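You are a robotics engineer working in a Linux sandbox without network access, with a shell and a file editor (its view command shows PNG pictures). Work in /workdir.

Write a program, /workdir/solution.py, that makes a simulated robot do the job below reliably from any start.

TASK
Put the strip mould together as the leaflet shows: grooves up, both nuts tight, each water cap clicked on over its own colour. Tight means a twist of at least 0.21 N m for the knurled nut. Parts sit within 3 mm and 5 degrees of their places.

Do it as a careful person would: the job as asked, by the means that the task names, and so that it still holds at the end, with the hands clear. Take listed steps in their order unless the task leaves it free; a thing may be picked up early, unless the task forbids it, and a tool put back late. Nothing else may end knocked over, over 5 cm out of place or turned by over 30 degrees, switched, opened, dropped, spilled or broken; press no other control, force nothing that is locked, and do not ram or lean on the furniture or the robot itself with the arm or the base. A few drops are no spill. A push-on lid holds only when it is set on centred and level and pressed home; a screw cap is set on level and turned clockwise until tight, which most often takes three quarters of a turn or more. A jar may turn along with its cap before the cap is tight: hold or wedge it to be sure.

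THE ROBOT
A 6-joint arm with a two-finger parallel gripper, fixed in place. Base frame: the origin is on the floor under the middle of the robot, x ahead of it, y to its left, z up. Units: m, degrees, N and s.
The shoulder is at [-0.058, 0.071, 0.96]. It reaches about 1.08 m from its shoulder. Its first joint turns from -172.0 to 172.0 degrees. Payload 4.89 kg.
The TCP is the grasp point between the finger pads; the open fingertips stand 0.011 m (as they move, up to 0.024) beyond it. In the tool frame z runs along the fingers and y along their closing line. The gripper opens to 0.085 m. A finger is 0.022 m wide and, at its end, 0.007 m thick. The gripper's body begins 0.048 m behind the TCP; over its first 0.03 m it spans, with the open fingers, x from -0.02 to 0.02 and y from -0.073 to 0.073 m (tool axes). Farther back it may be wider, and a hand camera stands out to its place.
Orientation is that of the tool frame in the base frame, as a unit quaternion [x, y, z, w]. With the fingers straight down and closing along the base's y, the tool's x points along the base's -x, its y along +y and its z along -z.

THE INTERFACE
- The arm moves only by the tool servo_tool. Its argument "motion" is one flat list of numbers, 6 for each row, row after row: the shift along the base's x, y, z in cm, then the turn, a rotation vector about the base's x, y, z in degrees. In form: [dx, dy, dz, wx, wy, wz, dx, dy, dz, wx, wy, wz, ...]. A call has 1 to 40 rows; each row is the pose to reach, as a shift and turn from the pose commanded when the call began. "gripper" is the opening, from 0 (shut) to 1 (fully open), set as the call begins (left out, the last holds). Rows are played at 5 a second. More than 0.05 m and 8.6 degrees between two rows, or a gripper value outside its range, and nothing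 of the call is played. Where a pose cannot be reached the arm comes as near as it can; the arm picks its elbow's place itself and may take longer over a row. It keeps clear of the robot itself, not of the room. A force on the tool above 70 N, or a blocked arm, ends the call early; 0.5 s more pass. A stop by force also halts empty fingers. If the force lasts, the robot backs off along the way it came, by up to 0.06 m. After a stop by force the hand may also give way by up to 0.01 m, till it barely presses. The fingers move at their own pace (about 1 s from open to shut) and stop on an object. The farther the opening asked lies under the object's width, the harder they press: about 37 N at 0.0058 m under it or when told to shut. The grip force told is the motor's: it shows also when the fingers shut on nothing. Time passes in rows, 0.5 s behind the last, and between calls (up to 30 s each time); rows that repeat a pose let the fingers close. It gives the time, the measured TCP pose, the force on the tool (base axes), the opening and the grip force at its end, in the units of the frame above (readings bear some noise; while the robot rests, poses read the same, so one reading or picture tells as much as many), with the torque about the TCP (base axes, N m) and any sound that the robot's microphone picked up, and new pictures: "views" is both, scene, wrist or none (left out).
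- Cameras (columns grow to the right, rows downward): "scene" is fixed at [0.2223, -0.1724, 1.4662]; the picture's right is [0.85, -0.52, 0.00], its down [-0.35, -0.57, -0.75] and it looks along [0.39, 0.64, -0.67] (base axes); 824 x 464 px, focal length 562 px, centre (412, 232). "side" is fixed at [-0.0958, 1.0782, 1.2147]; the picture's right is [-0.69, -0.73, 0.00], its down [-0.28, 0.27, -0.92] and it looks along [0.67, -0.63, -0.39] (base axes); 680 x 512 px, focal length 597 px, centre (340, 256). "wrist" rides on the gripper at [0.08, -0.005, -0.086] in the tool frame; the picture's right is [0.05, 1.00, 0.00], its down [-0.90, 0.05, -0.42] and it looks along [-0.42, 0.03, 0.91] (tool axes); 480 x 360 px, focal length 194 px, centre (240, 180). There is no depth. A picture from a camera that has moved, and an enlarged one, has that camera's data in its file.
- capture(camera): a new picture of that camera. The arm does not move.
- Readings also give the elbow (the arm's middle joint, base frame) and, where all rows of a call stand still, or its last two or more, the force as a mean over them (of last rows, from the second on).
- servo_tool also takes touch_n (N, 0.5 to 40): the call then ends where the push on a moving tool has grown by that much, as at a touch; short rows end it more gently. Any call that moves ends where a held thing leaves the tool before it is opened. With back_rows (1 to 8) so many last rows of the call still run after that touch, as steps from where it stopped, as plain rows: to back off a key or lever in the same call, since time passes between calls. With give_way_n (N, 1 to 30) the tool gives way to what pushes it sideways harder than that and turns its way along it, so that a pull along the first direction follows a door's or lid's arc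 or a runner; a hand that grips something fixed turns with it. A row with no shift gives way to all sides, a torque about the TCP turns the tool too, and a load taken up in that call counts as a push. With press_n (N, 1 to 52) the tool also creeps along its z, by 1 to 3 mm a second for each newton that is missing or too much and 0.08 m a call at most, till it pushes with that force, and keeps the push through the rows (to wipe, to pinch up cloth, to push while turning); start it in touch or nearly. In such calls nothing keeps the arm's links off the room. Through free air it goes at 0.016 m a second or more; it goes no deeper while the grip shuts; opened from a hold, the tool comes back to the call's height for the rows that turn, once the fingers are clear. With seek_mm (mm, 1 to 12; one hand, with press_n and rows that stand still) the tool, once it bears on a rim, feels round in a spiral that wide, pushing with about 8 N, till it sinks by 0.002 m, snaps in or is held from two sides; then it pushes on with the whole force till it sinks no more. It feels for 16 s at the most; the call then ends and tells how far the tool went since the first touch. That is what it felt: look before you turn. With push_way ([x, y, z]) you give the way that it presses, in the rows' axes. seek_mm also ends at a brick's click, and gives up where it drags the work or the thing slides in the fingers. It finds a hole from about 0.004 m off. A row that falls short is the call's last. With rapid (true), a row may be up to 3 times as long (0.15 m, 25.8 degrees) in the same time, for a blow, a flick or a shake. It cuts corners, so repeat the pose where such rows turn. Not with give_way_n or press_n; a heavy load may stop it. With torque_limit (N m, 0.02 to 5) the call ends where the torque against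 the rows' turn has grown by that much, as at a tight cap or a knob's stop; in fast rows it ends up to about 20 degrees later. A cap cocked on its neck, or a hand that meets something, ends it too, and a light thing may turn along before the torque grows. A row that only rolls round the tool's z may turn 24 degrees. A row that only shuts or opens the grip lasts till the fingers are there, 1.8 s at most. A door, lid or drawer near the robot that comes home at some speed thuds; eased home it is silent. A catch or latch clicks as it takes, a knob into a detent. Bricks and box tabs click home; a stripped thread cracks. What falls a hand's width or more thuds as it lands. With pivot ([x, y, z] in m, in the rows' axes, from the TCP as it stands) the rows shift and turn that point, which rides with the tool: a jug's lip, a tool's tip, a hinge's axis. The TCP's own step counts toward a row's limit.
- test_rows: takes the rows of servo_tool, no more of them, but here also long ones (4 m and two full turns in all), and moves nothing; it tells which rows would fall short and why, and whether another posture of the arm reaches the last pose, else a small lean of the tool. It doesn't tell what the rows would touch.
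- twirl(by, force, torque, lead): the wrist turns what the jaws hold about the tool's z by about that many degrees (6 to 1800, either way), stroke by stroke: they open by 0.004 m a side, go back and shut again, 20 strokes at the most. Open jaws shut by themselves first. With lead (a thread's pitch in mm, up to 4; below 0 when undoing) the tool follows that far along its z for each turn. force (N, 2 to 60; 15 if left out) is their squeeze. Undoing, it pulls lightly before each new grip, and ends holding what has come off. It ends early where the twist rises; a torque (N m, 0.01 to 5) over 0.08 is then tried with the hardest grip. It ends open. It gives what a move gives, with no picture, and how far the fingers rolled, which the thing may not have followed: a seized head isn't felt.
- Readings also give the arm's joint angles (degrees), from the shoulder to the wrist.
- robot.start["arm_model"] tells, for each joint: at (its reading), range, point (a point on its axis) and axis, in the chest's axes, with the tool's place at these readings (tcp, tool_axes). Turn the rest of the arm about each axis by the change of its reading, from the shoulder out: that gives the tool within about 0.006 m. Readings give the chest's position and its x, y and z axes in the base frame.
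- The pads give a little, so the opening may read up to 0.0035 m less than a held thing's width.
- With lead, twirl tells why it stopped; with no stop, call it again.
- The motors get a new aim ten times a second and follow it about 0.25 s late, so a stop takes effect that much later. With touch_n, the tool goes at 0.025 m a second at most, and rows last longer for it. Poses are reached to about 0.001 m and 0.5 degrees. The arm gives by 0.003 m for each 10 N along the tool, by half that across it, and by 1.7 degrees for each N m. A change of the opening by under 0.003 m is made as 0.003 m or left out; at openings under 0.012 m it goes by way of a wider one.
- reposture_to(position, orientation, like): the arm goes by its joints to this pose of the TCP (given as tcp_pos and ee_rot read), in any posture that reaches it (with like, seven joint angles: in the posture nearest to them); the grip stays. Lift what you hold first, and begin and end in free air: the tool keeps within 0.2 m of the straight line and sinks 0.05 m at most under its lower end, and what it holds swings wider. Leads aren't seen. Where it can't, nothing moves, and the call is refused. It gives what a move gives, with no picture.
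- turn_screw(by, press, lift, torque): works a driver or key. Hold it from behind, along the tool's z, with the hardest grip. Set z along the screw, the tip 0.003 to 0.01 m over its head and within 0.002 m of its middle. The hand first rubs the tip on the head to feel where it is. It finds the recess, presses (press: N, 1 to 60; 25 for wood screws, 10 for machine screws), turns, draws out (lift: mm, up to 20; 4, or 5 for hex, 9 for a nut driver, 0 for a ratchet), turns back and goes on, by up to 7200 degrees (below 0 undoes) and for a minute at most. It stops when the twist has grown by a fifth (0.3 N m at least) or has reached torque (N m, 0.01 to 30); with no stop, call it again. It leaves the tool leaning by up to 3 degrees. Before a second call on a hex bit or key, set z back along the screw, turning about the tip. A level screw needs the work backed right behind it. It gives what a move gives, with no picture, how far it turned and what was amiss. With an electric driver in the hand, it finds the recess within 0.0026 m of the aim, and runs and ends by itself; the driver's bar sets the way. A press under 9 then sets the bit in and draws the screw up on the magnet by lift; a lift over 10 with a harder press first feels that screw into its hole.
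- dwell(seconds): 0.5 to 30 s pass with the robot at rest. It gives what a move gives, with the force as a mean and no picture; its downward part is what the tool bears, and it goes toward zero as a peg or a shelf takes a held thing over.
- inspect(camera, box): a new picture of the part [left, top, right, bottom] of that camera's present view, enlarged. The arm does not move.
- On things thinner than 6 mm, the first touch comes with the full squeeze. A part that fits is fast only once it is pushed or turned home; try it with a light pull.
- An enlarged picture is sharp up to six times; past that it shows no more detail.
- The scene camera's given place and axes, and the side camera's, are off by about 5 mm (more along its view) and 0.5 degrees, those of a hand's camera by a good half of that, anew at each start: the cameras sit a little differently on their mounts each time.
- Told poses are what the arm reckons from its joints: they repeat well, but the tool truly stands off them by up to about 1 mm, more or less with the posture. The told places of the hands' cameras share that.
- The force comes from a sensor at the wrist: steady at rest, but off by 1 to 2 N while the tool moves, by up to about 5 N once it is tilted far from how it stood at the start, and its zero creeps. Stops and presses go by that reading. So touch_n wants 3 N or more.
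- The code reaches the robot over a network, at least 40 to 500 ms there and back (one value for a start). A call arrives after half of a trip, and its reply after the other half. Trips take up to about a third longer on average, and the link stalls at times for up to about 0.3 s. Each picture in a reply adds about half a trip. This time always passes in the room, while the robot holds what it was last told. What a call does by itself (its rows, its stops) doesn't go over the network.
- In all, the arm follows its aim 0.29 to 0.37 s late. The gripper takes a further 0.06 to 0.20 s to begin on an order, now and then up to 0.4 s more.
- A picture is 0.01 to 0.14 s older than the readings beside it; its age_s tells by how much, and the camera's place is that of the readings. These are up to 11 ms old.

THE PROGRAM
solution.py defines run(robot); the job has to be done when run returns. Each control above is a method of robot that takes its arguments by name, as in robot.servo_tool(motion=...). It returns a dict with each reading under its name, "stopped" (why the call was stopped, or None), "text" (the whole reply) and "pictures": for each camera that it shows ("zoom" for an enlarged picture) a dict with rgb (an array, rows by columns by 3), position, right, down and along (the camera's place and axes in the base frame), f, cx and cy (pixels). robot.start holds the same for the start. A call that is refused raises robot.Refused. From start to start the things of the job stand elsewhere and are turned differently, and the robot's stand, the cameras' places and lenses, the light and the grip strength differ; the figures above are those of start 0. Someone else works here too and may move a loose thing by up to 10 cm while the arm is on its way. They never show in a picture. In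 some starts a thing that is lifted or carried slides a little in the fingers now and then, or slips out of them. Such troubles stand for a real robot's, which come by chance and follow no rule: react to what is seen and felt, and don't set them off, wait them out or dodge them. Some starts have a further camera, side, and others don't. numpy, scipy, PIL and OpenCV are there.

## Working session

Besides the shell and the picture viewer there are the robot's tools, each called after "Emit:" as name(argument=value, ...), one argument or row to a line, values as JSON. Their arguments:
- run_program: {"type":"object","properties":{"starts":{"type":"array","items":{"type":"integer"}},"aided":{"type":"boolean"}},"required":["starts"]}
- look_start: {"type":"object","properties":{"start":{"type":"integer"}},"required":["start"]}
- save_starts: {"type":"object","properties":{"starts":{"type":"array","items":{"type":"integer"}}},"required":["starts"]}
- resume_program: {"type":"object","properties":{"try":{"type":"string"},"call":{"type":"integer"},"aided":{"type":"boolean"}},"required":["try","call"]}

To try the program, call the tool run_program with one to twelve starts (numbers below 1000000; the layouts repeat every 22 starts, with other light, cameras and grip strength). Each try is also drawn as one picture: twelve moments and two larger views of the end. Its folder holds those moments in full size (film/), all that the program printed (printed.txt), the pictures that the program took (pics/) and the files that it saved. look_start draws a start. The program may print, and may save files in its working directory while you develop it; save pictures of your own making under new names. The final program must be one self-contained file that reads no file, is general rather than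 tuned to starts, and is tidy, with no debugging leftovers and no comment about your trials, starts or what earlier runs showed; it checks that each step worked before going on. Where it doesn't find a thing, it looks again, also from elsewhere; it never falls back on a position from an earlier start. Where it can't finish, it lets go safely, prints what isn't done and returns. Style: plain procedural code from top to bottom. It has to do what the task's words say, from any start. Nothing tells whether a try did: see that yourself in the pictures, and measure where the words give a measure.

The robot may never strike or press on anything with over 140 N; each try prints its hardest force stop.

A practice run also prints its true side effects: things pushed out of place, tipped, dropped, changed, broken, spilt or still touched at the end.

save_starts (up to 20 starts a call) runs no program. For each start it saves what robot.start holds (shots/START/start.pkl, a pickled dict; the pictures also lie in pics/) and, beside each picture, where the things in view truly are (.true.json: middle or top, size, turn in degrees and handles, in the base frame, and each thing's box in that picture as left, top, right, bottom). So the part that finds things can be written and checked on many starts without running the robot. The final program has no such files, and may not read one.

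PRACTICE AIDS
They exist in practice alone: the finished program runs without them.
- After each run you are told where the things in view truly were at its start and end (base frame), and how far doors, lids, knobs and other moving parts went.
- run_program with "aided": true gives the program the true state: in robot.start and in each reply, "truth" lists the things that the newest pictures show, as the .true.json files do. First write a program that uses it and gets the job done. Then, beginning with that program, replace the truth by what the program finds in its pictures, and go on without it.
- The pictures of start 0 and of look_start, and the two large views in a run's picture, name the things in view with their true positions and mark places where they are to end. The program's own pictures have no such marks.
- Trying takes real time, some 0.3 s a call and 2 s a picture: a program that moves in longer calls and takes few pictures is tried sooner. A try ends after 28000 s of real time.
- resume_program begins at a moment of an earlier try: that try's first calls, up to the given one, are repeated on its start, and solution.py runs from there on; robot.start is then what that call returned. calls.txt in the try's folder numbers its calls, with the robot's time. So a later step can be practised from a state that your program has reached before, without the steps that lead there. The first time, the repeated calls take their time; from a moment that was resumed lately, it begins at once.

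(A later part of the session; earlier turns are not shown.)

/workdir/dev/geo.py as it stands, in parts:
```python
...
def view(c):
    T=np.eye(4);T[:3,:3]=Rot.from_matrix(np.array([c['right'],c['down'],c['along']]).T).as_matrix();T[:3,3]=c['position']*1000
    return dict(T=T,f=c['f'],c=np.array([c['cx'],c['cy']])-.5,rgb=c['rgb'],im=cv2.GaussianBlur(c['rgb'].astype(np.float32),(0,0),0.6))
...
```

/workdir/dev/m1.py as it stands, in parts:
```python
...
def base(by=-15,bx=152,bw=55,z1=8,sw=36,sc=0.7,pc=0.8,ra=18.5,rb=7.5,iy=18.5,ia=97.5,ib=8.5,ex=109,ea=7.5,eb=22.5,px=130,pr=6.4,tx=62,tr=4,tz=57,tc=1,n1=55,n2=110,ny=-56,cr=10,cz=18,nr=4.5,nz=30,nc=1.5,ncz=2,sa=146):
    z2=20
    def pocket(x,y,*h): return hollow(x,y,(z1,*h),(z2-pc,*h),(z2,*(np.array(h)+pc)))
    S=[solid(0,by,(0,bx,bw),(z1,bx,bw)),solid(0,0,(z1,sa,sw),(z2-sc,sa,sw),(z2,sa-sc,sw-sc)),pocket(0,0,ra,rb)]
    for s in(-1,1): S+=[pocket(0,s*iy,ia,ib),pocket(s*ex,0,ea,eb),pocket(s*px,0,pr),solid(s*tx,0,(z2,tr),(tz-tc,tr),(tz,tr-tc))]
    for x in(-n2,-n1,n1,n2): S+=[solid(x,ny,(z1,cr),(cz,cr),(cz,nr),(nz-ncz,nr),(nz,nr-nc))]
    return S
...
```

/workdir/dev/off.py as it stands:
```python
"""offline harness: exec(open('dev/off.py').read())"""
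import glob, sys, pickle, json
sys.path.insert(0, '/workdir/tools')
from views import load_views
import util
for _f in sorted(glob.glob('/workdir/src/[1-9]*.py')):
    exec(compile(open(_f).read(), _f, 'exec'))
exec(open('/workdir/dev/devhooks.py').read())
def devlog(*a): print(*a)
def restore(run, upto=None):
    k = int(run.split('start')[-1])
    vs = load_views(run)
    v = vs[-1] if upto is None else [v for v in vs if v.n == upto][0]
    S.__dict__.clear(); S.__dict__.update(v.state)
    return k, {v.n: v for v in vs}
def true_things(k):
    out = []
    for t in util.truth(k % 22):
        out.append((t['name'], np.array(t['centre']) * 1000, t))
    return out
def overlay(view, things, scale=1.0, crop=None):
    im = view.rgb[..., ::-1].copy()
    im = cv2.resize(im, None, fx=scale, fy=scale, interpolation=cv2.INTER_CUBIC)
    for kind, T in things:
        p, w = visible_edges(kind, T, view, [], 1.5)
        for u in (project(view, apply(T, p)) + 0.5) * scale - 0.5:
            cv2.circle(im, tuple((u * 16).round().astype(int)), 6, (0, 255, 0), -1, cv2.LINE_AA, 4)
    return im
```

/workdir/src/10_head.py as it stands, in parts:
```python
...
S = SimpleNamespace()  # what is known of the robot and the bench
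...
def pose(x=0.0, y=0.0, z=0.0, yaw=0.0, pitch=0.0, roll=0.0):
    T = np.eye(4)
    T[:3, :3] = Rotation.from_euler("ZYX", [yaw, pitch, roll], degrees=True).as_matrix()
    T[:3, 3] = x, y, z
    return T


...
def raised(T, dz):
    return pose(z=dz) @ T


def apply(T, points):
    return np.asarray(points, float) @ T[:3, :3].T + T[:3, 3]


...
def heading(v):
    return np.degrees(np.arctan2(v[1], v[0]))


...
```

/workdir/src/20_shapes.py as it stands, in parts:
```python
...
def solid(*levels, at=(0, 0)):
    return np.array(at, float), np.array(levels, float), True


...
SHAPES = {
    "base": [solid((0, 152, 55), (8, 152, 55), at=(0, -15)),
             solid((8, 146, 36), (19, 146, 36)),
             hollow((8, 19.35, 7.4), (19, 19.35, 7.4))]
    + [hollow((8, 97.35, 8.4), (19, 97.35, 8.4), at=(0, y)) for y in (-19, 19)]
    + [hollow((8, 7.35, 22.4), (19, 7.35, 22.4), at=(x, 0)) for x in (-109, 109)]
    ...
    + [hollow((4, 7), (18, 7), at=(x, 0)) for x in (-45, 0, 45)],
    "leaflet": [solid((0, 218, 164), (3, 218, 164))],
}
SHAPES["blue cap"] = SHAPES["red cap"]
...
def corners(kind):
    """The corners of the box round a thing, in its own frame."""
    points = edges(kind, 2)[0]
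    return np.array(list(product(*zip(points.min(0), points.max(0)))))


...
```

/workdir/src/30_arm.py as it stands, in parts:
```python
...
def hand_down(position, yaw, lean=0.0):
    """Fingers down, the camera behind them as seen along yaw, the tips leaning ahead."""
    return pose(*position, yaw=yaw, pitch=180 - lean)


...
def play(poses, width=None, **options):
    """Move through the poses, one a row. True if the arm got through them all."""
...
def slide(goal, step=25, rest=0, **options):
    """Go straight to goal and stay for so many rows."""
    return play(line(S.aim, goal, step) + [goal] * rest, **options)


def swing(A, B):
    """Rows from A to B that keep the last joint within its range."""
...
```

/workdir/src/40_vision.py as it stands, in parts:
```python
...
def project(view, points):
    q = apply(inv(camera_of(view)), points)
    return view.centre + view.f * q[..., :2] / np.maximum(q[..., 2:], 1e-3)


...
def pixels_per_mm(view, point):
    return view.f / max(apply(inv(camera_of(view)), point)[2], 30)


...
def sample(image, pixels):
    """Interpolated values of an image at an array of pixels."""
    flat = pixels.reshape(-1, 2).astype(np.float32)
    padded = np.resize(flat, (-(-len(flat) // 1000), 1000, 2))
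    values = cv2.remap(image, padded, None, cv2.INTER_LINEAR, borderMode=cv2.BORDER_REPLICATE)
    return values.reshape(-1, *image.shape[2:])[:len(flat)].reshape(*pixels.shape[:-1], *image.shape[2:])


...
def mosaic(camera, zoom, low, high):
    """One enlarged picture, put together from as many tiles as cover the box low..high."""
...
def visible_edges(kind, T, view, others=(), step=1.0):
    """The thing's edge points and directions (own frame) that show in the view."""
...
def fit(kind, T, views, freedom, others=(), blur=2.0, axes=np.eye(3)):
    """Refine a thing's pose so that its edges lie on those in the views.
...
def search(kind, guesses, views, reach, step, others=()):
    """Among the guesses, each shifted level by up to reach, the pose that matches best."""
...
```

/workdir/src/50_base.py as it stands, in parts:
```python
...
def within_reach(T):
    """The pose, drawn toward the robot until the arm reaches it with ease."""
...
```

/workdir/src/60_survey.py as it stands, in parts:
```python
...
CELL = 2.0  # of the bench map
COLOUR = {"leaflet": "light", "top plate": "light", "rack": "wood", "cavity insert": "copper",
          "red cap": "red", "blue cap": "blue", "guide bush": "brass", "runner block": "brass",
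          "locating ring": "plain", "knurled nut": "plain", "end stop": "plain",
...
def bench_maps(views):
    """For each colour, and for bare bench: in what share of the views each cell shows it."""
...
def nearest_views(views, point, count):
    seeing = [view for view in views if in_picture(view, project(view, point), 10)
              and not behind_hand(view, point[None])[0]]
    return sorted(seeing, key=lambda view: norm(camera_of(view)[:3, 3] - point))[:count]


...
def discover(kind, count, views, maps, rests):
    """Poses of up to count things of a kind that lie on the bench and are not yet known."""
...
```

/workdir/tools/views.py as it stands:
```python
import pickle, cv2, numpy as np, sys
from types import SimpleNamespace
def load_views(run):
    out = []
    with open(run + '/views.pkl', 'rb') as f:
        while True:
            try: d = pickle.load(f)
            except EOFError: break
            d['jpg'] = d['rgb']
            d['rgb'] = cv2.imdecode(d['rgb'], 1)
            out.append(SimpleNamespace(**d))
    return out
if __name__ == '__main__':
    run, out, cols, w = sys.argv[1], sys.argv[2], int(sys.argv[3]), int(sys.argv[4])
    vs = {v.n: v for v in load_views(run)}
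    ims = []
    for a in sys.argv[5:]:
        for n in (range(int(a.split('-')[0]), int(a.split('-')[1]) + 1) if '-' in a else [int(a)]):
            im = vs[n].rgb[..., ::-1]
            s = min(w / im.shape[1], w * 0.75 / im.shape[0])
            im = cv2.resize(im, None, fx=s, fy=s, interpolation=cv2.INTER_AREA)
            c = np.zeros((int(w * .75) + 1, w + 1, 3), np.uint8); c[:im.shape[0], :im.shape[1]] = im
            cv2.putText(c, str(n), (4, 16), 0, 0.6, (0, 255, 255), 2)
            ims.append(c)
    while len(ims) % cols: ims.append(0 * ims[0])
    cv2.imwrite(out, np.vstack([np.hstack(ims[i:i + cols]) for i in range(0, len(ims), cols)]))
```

View /tmp/a.png

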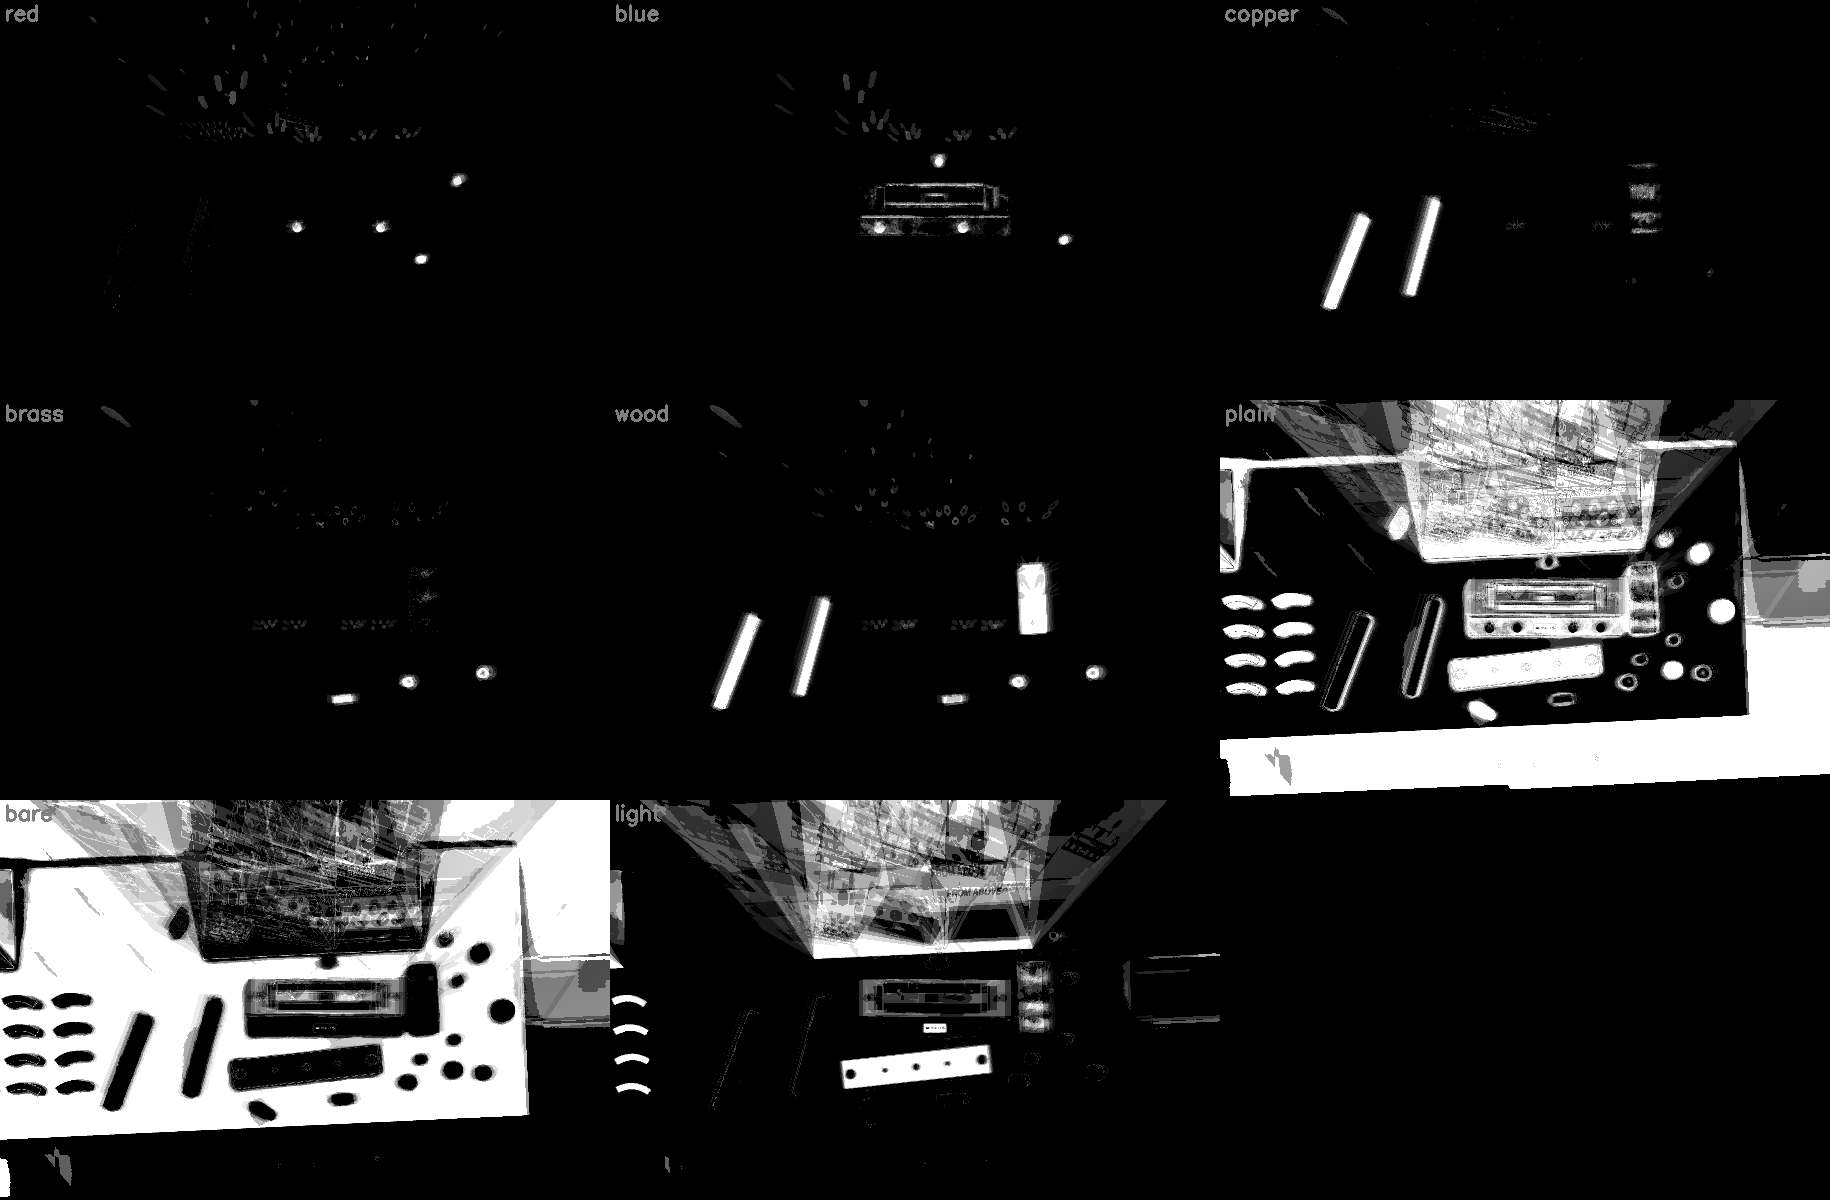

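```bash
cd /workdir && cat > /tmp/t.py <<'EOF'
exec(open('/workdir/dev/off.py').read())
for run in sorted(glob.glob('runs/00[89]_start*')):
    k, vs = restore(run)
    views = [vs[n] for n in sorted(vs)[-7:]]
    S.bench = S.base @ pose(-40)
    S.things=[SimpleNamespace(kind='base', pose=S.base)]
    sc=S.scale; res=[]
    t0=time.time()
    S.scale=1
    guesses=[S.base@pose(0,100,6,yaw)@pose(roll=65)@pose(0,164,-3) for yaw in np.arange(-24,25,2)]
    T0=search('leaflet',guesses,views[::3],78,6)
    t1=time.time()-t0
    for s in np.arange(0.9,1.11,0.02):
        S.scale=s
        T=T0@pose(0,164*(s-1))
        T=search('leaflet',[T],views,24,2)
        T,score=fit('leaflet',T,views,[10,10,0,0,0,3],blur=4)
        res.append((round(score,2),round(s,2),(inv(S.base)@T@pose(0,-164*s,3))[:3,3].round(),round(heading((inv(S.base)@T)[:,0]))))
    print(k,round(sc,3),t1,max(res,key=lambda r:r[0]))
EOF
python3 /tmp/t.py
```

```text
0 0.995 0.3599860668182373 (np.float64(0.59), np.float64(0.94), array([-16.,  99.,   6.]), -4)
1 0.926 0.32369542121887207 (np.float64(0.6), np.float64(0.96), array([  7., 115.,   6.]), 6)
2 1.021 0.3789653778076172 (np.float64(0.46), np.float64(0.9), array([10., 86.,  6.]), 7)
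12 0.969 0.4897270202636719 (np.float64(0.44), np.float64(0.9), array([55., 87.,  6.]), -9)
15 1.006 0.4630882740020752 (np.float64(0.43), np.float64(0.94), array([19., 80.,  6.]), -6)
17 0.98 0.46493053436279297 (np.float64(0.53), np.float64(0.94), array([-27.,  60.,   6.]), 1)
3 0.995 0.4694023132324219 (np.float64(0.56), np.float64(0.94), array([-21.,  80.,   6.]), 1)
6 0.955 0.45415711402893066 (np.float64(0.54), np.float64(0.9), array([  6., 118.,   6.]), -3)
8 1.007 0.49530506134033203 (np.float64(0.62), np.float64(0.96), array([-25., 101.,   6.]), 3)
```

```bash
cd /workdir && cat > /tmp/t.py <<'EOF'
exec(open('/workdir/dev/off.py').read())
ims=[]
for run in sorted(glob.glob('runs/00[89]_start*')):
    k, vs = restore(run)
    views = [vs[n] for n in sorted(vs)[-7:]]
    S.bench = S.base @ pose(-40)
    S.things=[SimpleNamespace(kind='base', pose=S.base)]
    maps=bench_maps(views)
    def at(P):
        q=apply(inv(S.bench),P)[...,:2]/CELL+(np.array(maps['light'].shape[::-1])-1)/2
        return sample(maps['light'],q)
    xs=np.arange(-170,171,10)
    best=max(((at(apply(T,np.c_[xs,0*xs+4,0*xs])).mean()+at(apply(T,np.c_[xs,0*xs+12,0*xs])).mean()-2*at(apply(T,np.c_[xs,0*xs-4,0*xs])).mean(),y,yaw) for y in range(45,200,2) for yaw in range(-30,31) for T in [S.base@pose(0,y,0,yaw)]))
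    T=S.base@pose(0,best[1],0,best[2]); xs=np.arange(-400,400)
    prof=at(apply(T,np.c_[xs,0*xs+7,0*xs]))>0.5
    lab=ndimage.label(prof)[0]; r=xs[lab==lab[400]]
    print(k,round(S.scale,3),best,r[0],r[-1],r[-1]-r[0])
    im=np.dstack([maps['bare']*120,maps['bare']*120+maps['light']*135,maps['light']*255])[::-1].astype(np.uint8); ims.append(im)
cv2.imwrite('/tmp/a.png', np.vstack([np.hstack(ims[i:i+3]) for i in (0,3,6)]))
EOF
python3 /tmp/t.py
```

```text
0 0.995 (np.float32(1.9933358), 87, -4) -225 199 424
1 0.926 (np.float32(2.0), 105, 6) -213 230 443
2 1.021 (np.float32(1.9983684), 77, 6) -186 211 397
12 0.969 (np.float32(1.8734952), 87, -9) -152 260 412
15 1.006 (np.float32(1.8970768), 73, -6) -197 236 433
17 0.98 (np.float32(1.8423716), 61, 0) -245 200 445
3 0.995 (np.float32(1.9614465), 71, 0) -235 194 429
6 0.955 (np.float32(1.9911673), 109, -2) -200 202 402
8 1.007 (np.float32(1.9622701), 93, 2) -244 196 440
```

View /tmp/a.png

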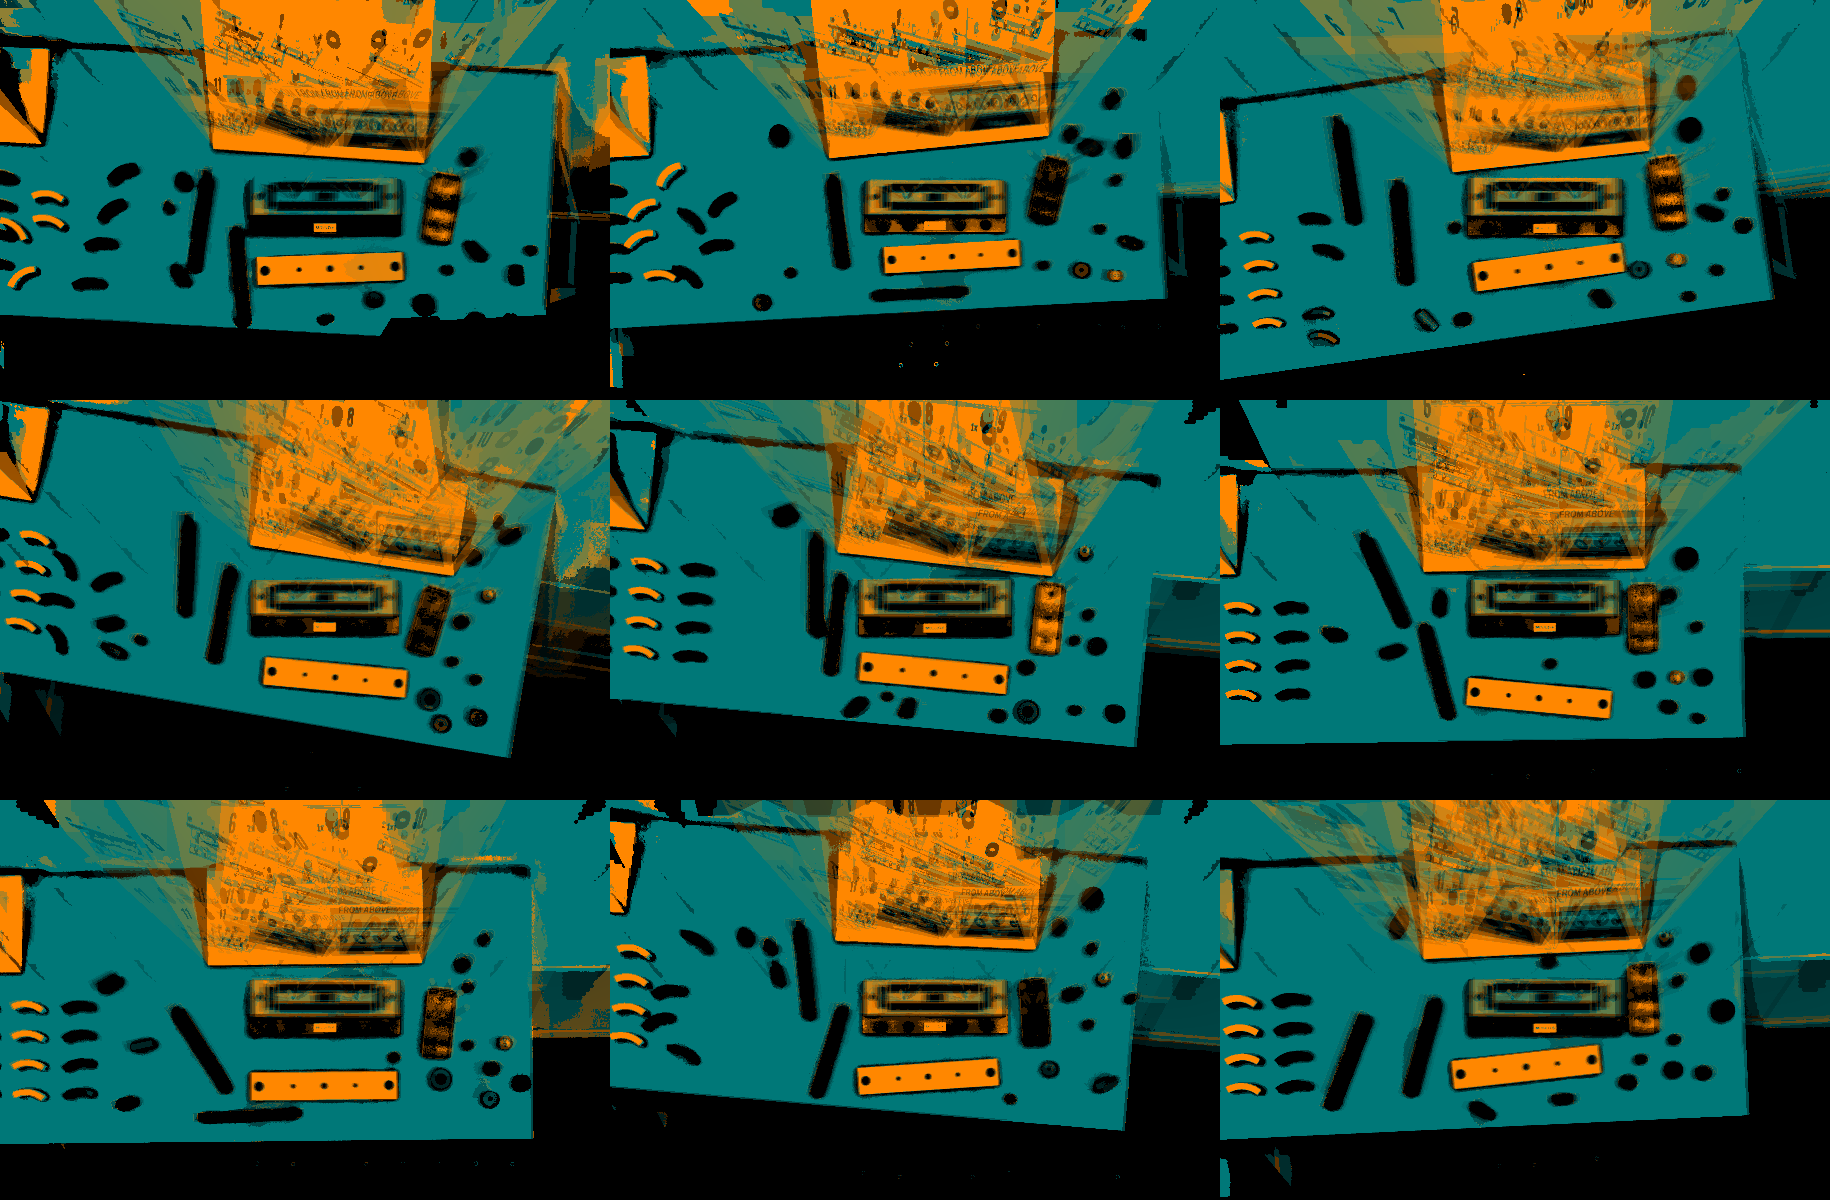

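```bash
cd /workdir && python3 - <<'EOF'
p='src/20_shapes.py'; s=open(p).read()
s=s.replace('''    "leaflet": [solid((0, 218, 164), (3, 218, 164))],
''','')
open(p,'w').write(s)
p='src/60_survey.py'; s=open(p).read()
s=s.replace('''COLOUR = {"leaflet": "light", "top plate": "light", "rack": "wood", "cavity insert": "copper",
''','''COLOUR = {"top plate": "light", "rack": "wood", "cavity insert": "copper",
''')
s+='''def read_map(image, points):
    return sample(image, apply(inv(S.bench), points)[..., :2] / CELL + (np.array(image.shape[::-1]) - 1) / 2)


def add_thing(kind, T):
    S.things.append(SimpleNamespace(kind=kind, pose=T, seat=None))


def find_leaflet(light):
    """The leaflet leans back from its bright lower edge, behind the mould."""
    def brightness(T, x, y):
        return read_map(light, apply(T, np.c_[x, 0 * x + y, 0 * x]))

    x = np.arange(-150, 151, 10)
    T = max((S.base @ pose(0, y, 6, yaw) for y in range(45, 220, 2) for yaw in range(-30, 31)),
            key=lambda T: (brightness(T, x, 4) + brightness(T, x, 12) - 2 * brightness(T, x, -4)).sum())
    x = np.arange(-400, 400)
    runs = ndimage.label(ndimage.binary_closing(brightness(T, x, 7) > 0.5, iterations=8))[0]
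    edge = x[runs == np.bincount(runs[250:550]).argmax()]
    half = np.clip(np.ptp(edge) / 2, 190, 250) / S.scale
    SHAPES["leaflet"] = [solid((-4, half, 0.75 * half), (0, half, 0.75 * half), at=(0, 0.75 * half))]
    add_thing("leaflet", T @ pose(edge.mean(), roll=65))


def survey():
    """Look the bench over from above."""
    views = []
    slide(raised(S.aim, S.table + 280 - S.aim[2, 3]), width=85)
    for x, y in ((0, -30), (330, 30), (330, -170), (110, -170), (-110, -170), (-330, -170), (-330, 30)):
        T = within_reach(S.base @ hand_down([x, y, 280], 90))
        play(swing(S.aim, T) + [T])
        views.append(mosaic("wrist", 3, (0, 0), S.lens.rgb.shape[1::-1]))
    return views


KIT = {"top plate": 1, "cavity insert": 2, "rack": 1, "red cap": 2, "blue cap": 2, "guide bush": 2,
       "runner block": 1, "locating ring": 1, "knurled nut": 2, "sprue bush": 1, "end stop": 2}


def take_stock(views):
    S.bench = S.base @ pose(-40)
    S.things = []
    add_thing("base", S.base)
    find_leaflet(bench_maps(views)["light"])
    maps = bench_maps(views)
    for kind, count in KIT.items():
        for T in discover(kind, count, views, maps, [np.eye(4)]):
            add_thing(kind, T)
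    return maps


'''
open(p,'w').write(s)
EOF
cat > dev/t3.py <<'EOF'
exec(open('/workdir/dev/off.py').read())
LOG=[]
def dev(*a): LOG.append(a)
for run in sys.argv[1:]:
    k, vs = restore(run)
    views = [vs[n] for n in sorted(vs)[-7:]]
    t0=time.time(); LOG.clear()
    maps=take_stock(views)
    print(run, 'time %.1f'%(time.time()-t0), len(S.things))
    for kind,c in KIT.items():
        r=sorted([(round(float(a[2]),2),round(float(a[1]),2)) for a in LOG if a[0]==kind],key=lambda r:-r[0]-0.3*r[1])
        print('  ',kind,r[:c],'|',r[c:c+2])
    for name,c,t in true_things(k):
        kind=name.replace(' water','')
        if kind in KIT:
            d=min([norm(th.pose[:2,3]-c[:2]) for th in S.things if th.kind==kind],default=999)
            if d>1.6: print('   MISS',kind,round(d,1),apply(inv(S.bench),c).round())
EOF
python3 dev/t3.py runs/009_start{8,3,6}
```

```text
runs/009_start8 time 11.1 14
   top plate [(0.48, 0.86)] | [(0.18, 0.38), (0.18, 0.38)]
   cavity insert [(0.77, 0.5), (0.66, 0.64)] | [(0.38, 0.22), (0.35, 0.28)]
   rack [(0.4, 0.55)] | [(0.26, 0.28), (0.15, 0.24)]
   red cap [(0.65, 0.73), (0.67, 0.62)] | [(0.67, 0.15), (0.66, 0.12)]
   blue cap [(0.68, 0.74), (0.66, 0.63)] | [(0.68, 0.21), (0.29, 0.15)]
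   guide bush [(0.63, 0.62), (0.57, 0.64)] | [(0.19, 0.52), (0.16, 0.5)]
   runner block [(0.6, 0.68)] | [(0.28, 0.3), (0.26, 0.19)]
   locating ring [(0.76, 0.59)] | [(0.21, 0.71), (0.16, 0.79)]
   knurled nut [(0.19, 0.6), (0.16, 0.65)] | [(0.17, 0.61), (0.16, 0.63)]
   sprue bush [(0.19, 0.66)] | [(0.2, 0.62), (0.19, 0.63)]
   end stop [(0.23, 0.7), (0.19, 0.68)] | [(0.19, 0.68), (0.18, 0.68)]
   MISS end stop 999 [ -86. -221.   11.]
   MISS end stop 999 [-251.  151.   11.]
   MISS knurled nut 999 [ 297. -140.    8.]
   MISS knurled nut 999 [350.  94.   8.]
   MISS sprue bush 999 [281. 121.  11.]
runs/009_start3 time 10.3 13
   top plate [(0.32, 0.87)] | [(0.14, 0.39), (0.14, 0.39)]
   cavity insert [(0.48, 0.88), (0.52, 0.66)] | [(0.29, 0.47), (0.3, 0.34)]
   rack [(0.38, 0.57)] | [(0.15, 0.29), (0.12, 0.27)]
   red cap [(0.7, 0.67), (0.64, 0.71)] | [(0.18, 0.16), (0.16, 0.16)]
   blue cap [(0.72, 0.72), (0.68, 0.75)] | [(0.09, 0.14)]
   guide bush [(0.66, 0.67), (0.58, 0.63)] | [(0.24, 0.49), (0.22, 0.52)]
   runner block [(0.59, 0.74)] | [(0.28, 0.28), (0.27, 0.29)]
   locating ring [(0.18, 0.75)] | [(0.18, 0.61), (0.17, 0.58)]
   knurled nut [(0.22, 0.63), (0.21, 0.64)] | [(0.17, 0.64), (0.17, 0.63)]
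   sprue bush [(0.2, 0.66)] | [(0.18, 0.6), (0.15, 0.64)]
   end stop [(0.27, 0.65), (0.25, 0.64)] | [(0.22, 0.7), (0.22, 0.65)]
   MISS cavity insert 4.4 [-111. -230.   11.]
   MISS end stop 999 [-322.  -91.   11.]
   MISS end stop 999 [-389.   31.   11.]
   MISS knurled nut 999 [ 371. -199.    8.]
   MISS knurled nut 999 [ 435. -166.    8.]
   MISS locating ring 999 [ 273. -159.    5.]
   MISS sprue bush 999 [400. -87.  11.]
runs/009_start6 time 10.4 14
   top plate [(0.46, 0.87)] | [(0.2, 0.38), (0.19, 0.38)]
   cavity insert [(0.64, 0.64), (0.59, 0.65)] | [(0.35, 0.31), (0.35, 0.3)]
   rack [(0.35, 0.54)] | [(0.24, 0.25), (0.2, 0.36)]
   red cap [(0.75, 0.65), (0.68, 0.58)] | [(0.75, 0.14), (0.68, 0.2)]
   blue cap [(0.7, 0.76), (0.68, 0.68)] | [(0.68, 0.23), (0.15, 0.14)]
   guide bush [(0.68, 0.62), (0.64, 0.61)] | [(0.23, 0.56), (0.22, 0.53)]
   runner block [(0.67, 0.7)] | [(0.3, 0.26), (0.28, 0.28)]
   locating ring [(0.66, 0.6)] | [(0.24, 0.73), (0.25, 0.6)]
   knurled nut [(0.25, 0.61), (0.24, 0.6)] | [(0.21, 0.63), (0.2, 0.6)]
   sprue bush [(0.26, 0.62)] | [(0.23, 0.61), (0.2, 0.64)]
   end stop [(0.23, 0.76), (0.26, 0.61)] | [(0.21, 0.66), (0.2, 0.64)]
   MISS end stop 999 [ 382. -168.   11.]
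   MISS end stop 999 [-273.   51.   11.]
   MISS knurled nut 999 [ 270. -139.    7.]
   MISS knurled nut 999 [-339.  127.    7.]
   MISS sprue bush 999 [376.  41.  11.]
```

```bash
cd /workdir && cat >> dev/off.py <<'EOF'
def crop_overlay(view, kind, T, size=600, extra=(), margin=12, draw=True):
    px = project(view, apply(T, corners(kind)))
    c = (px.min(0) + px.max(0)) / 2; h = np.ptp(px, axis=0).max() / 2 + margin
    s = size / (2 * h)
    M = np.array([[s, 0, -(c[0] - h) * s], [0, s, -(c[1] - h) * s]])
    im = cv2.warpAffine(view.rgb[..., ::-1].copy(), M, (size, size), flags=cv2.INTER_CUBIC)
    if draw:
      for kk, TT in [(kind, T), *extra]:
        p, w = visible_edges(kk, TT, view, [o for o in [(kind, T), *extra] if o[1] is not TT], max(0.7, 7 / (s * pixels_per_mm(view, T[:3, 3]))))
        for u in project(view, apply(TT, p)) * s + M[:, 2]:
            if abs(u).max() < 2000: cv2.circle(im, tuple((u * 16).round().astype(int)), 8, (0, 255, 0), -1, cv2.LINE_AA, 4)
    cv2.putText(im, str(getattr(view, 'n', '')), (3, 14), 0, 0.5, (0, 255, 255))
    return im
def sheet(ims, cols, out='/tmp/a.png'):
    ims = list(ims)
    while len(ims) % cols: ims.append(0 * ims[0])
    cv2.imwrite(out, np.vstack([np.hstack(ims[i:i + cols]) for i in range(0, len(ims), cols)]))
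EOF
cat > /tmp/t.py <<'EOF'
exec(open('/workdir/dev/off.py').read())
def dev(*a): pass
k, vs = restore('runs/009_start3')
views = [vs[n] for n in sorted(vs)[-7:]]
KIT={"top plate": 1, "cavity insert": 2, "rack": 1}
take_stock(views)
ims=[]
for th in S.things:
    if th.kind in ('top plate','rack'):
        for v in nearest_views(views,th.pose[:3,3],3): ims.append(crop_overlay(v,th.kind,th.pose,640))
sheet(ims,3)
EOF
python3 /tmp/t.py
```

```text
(no output)
```

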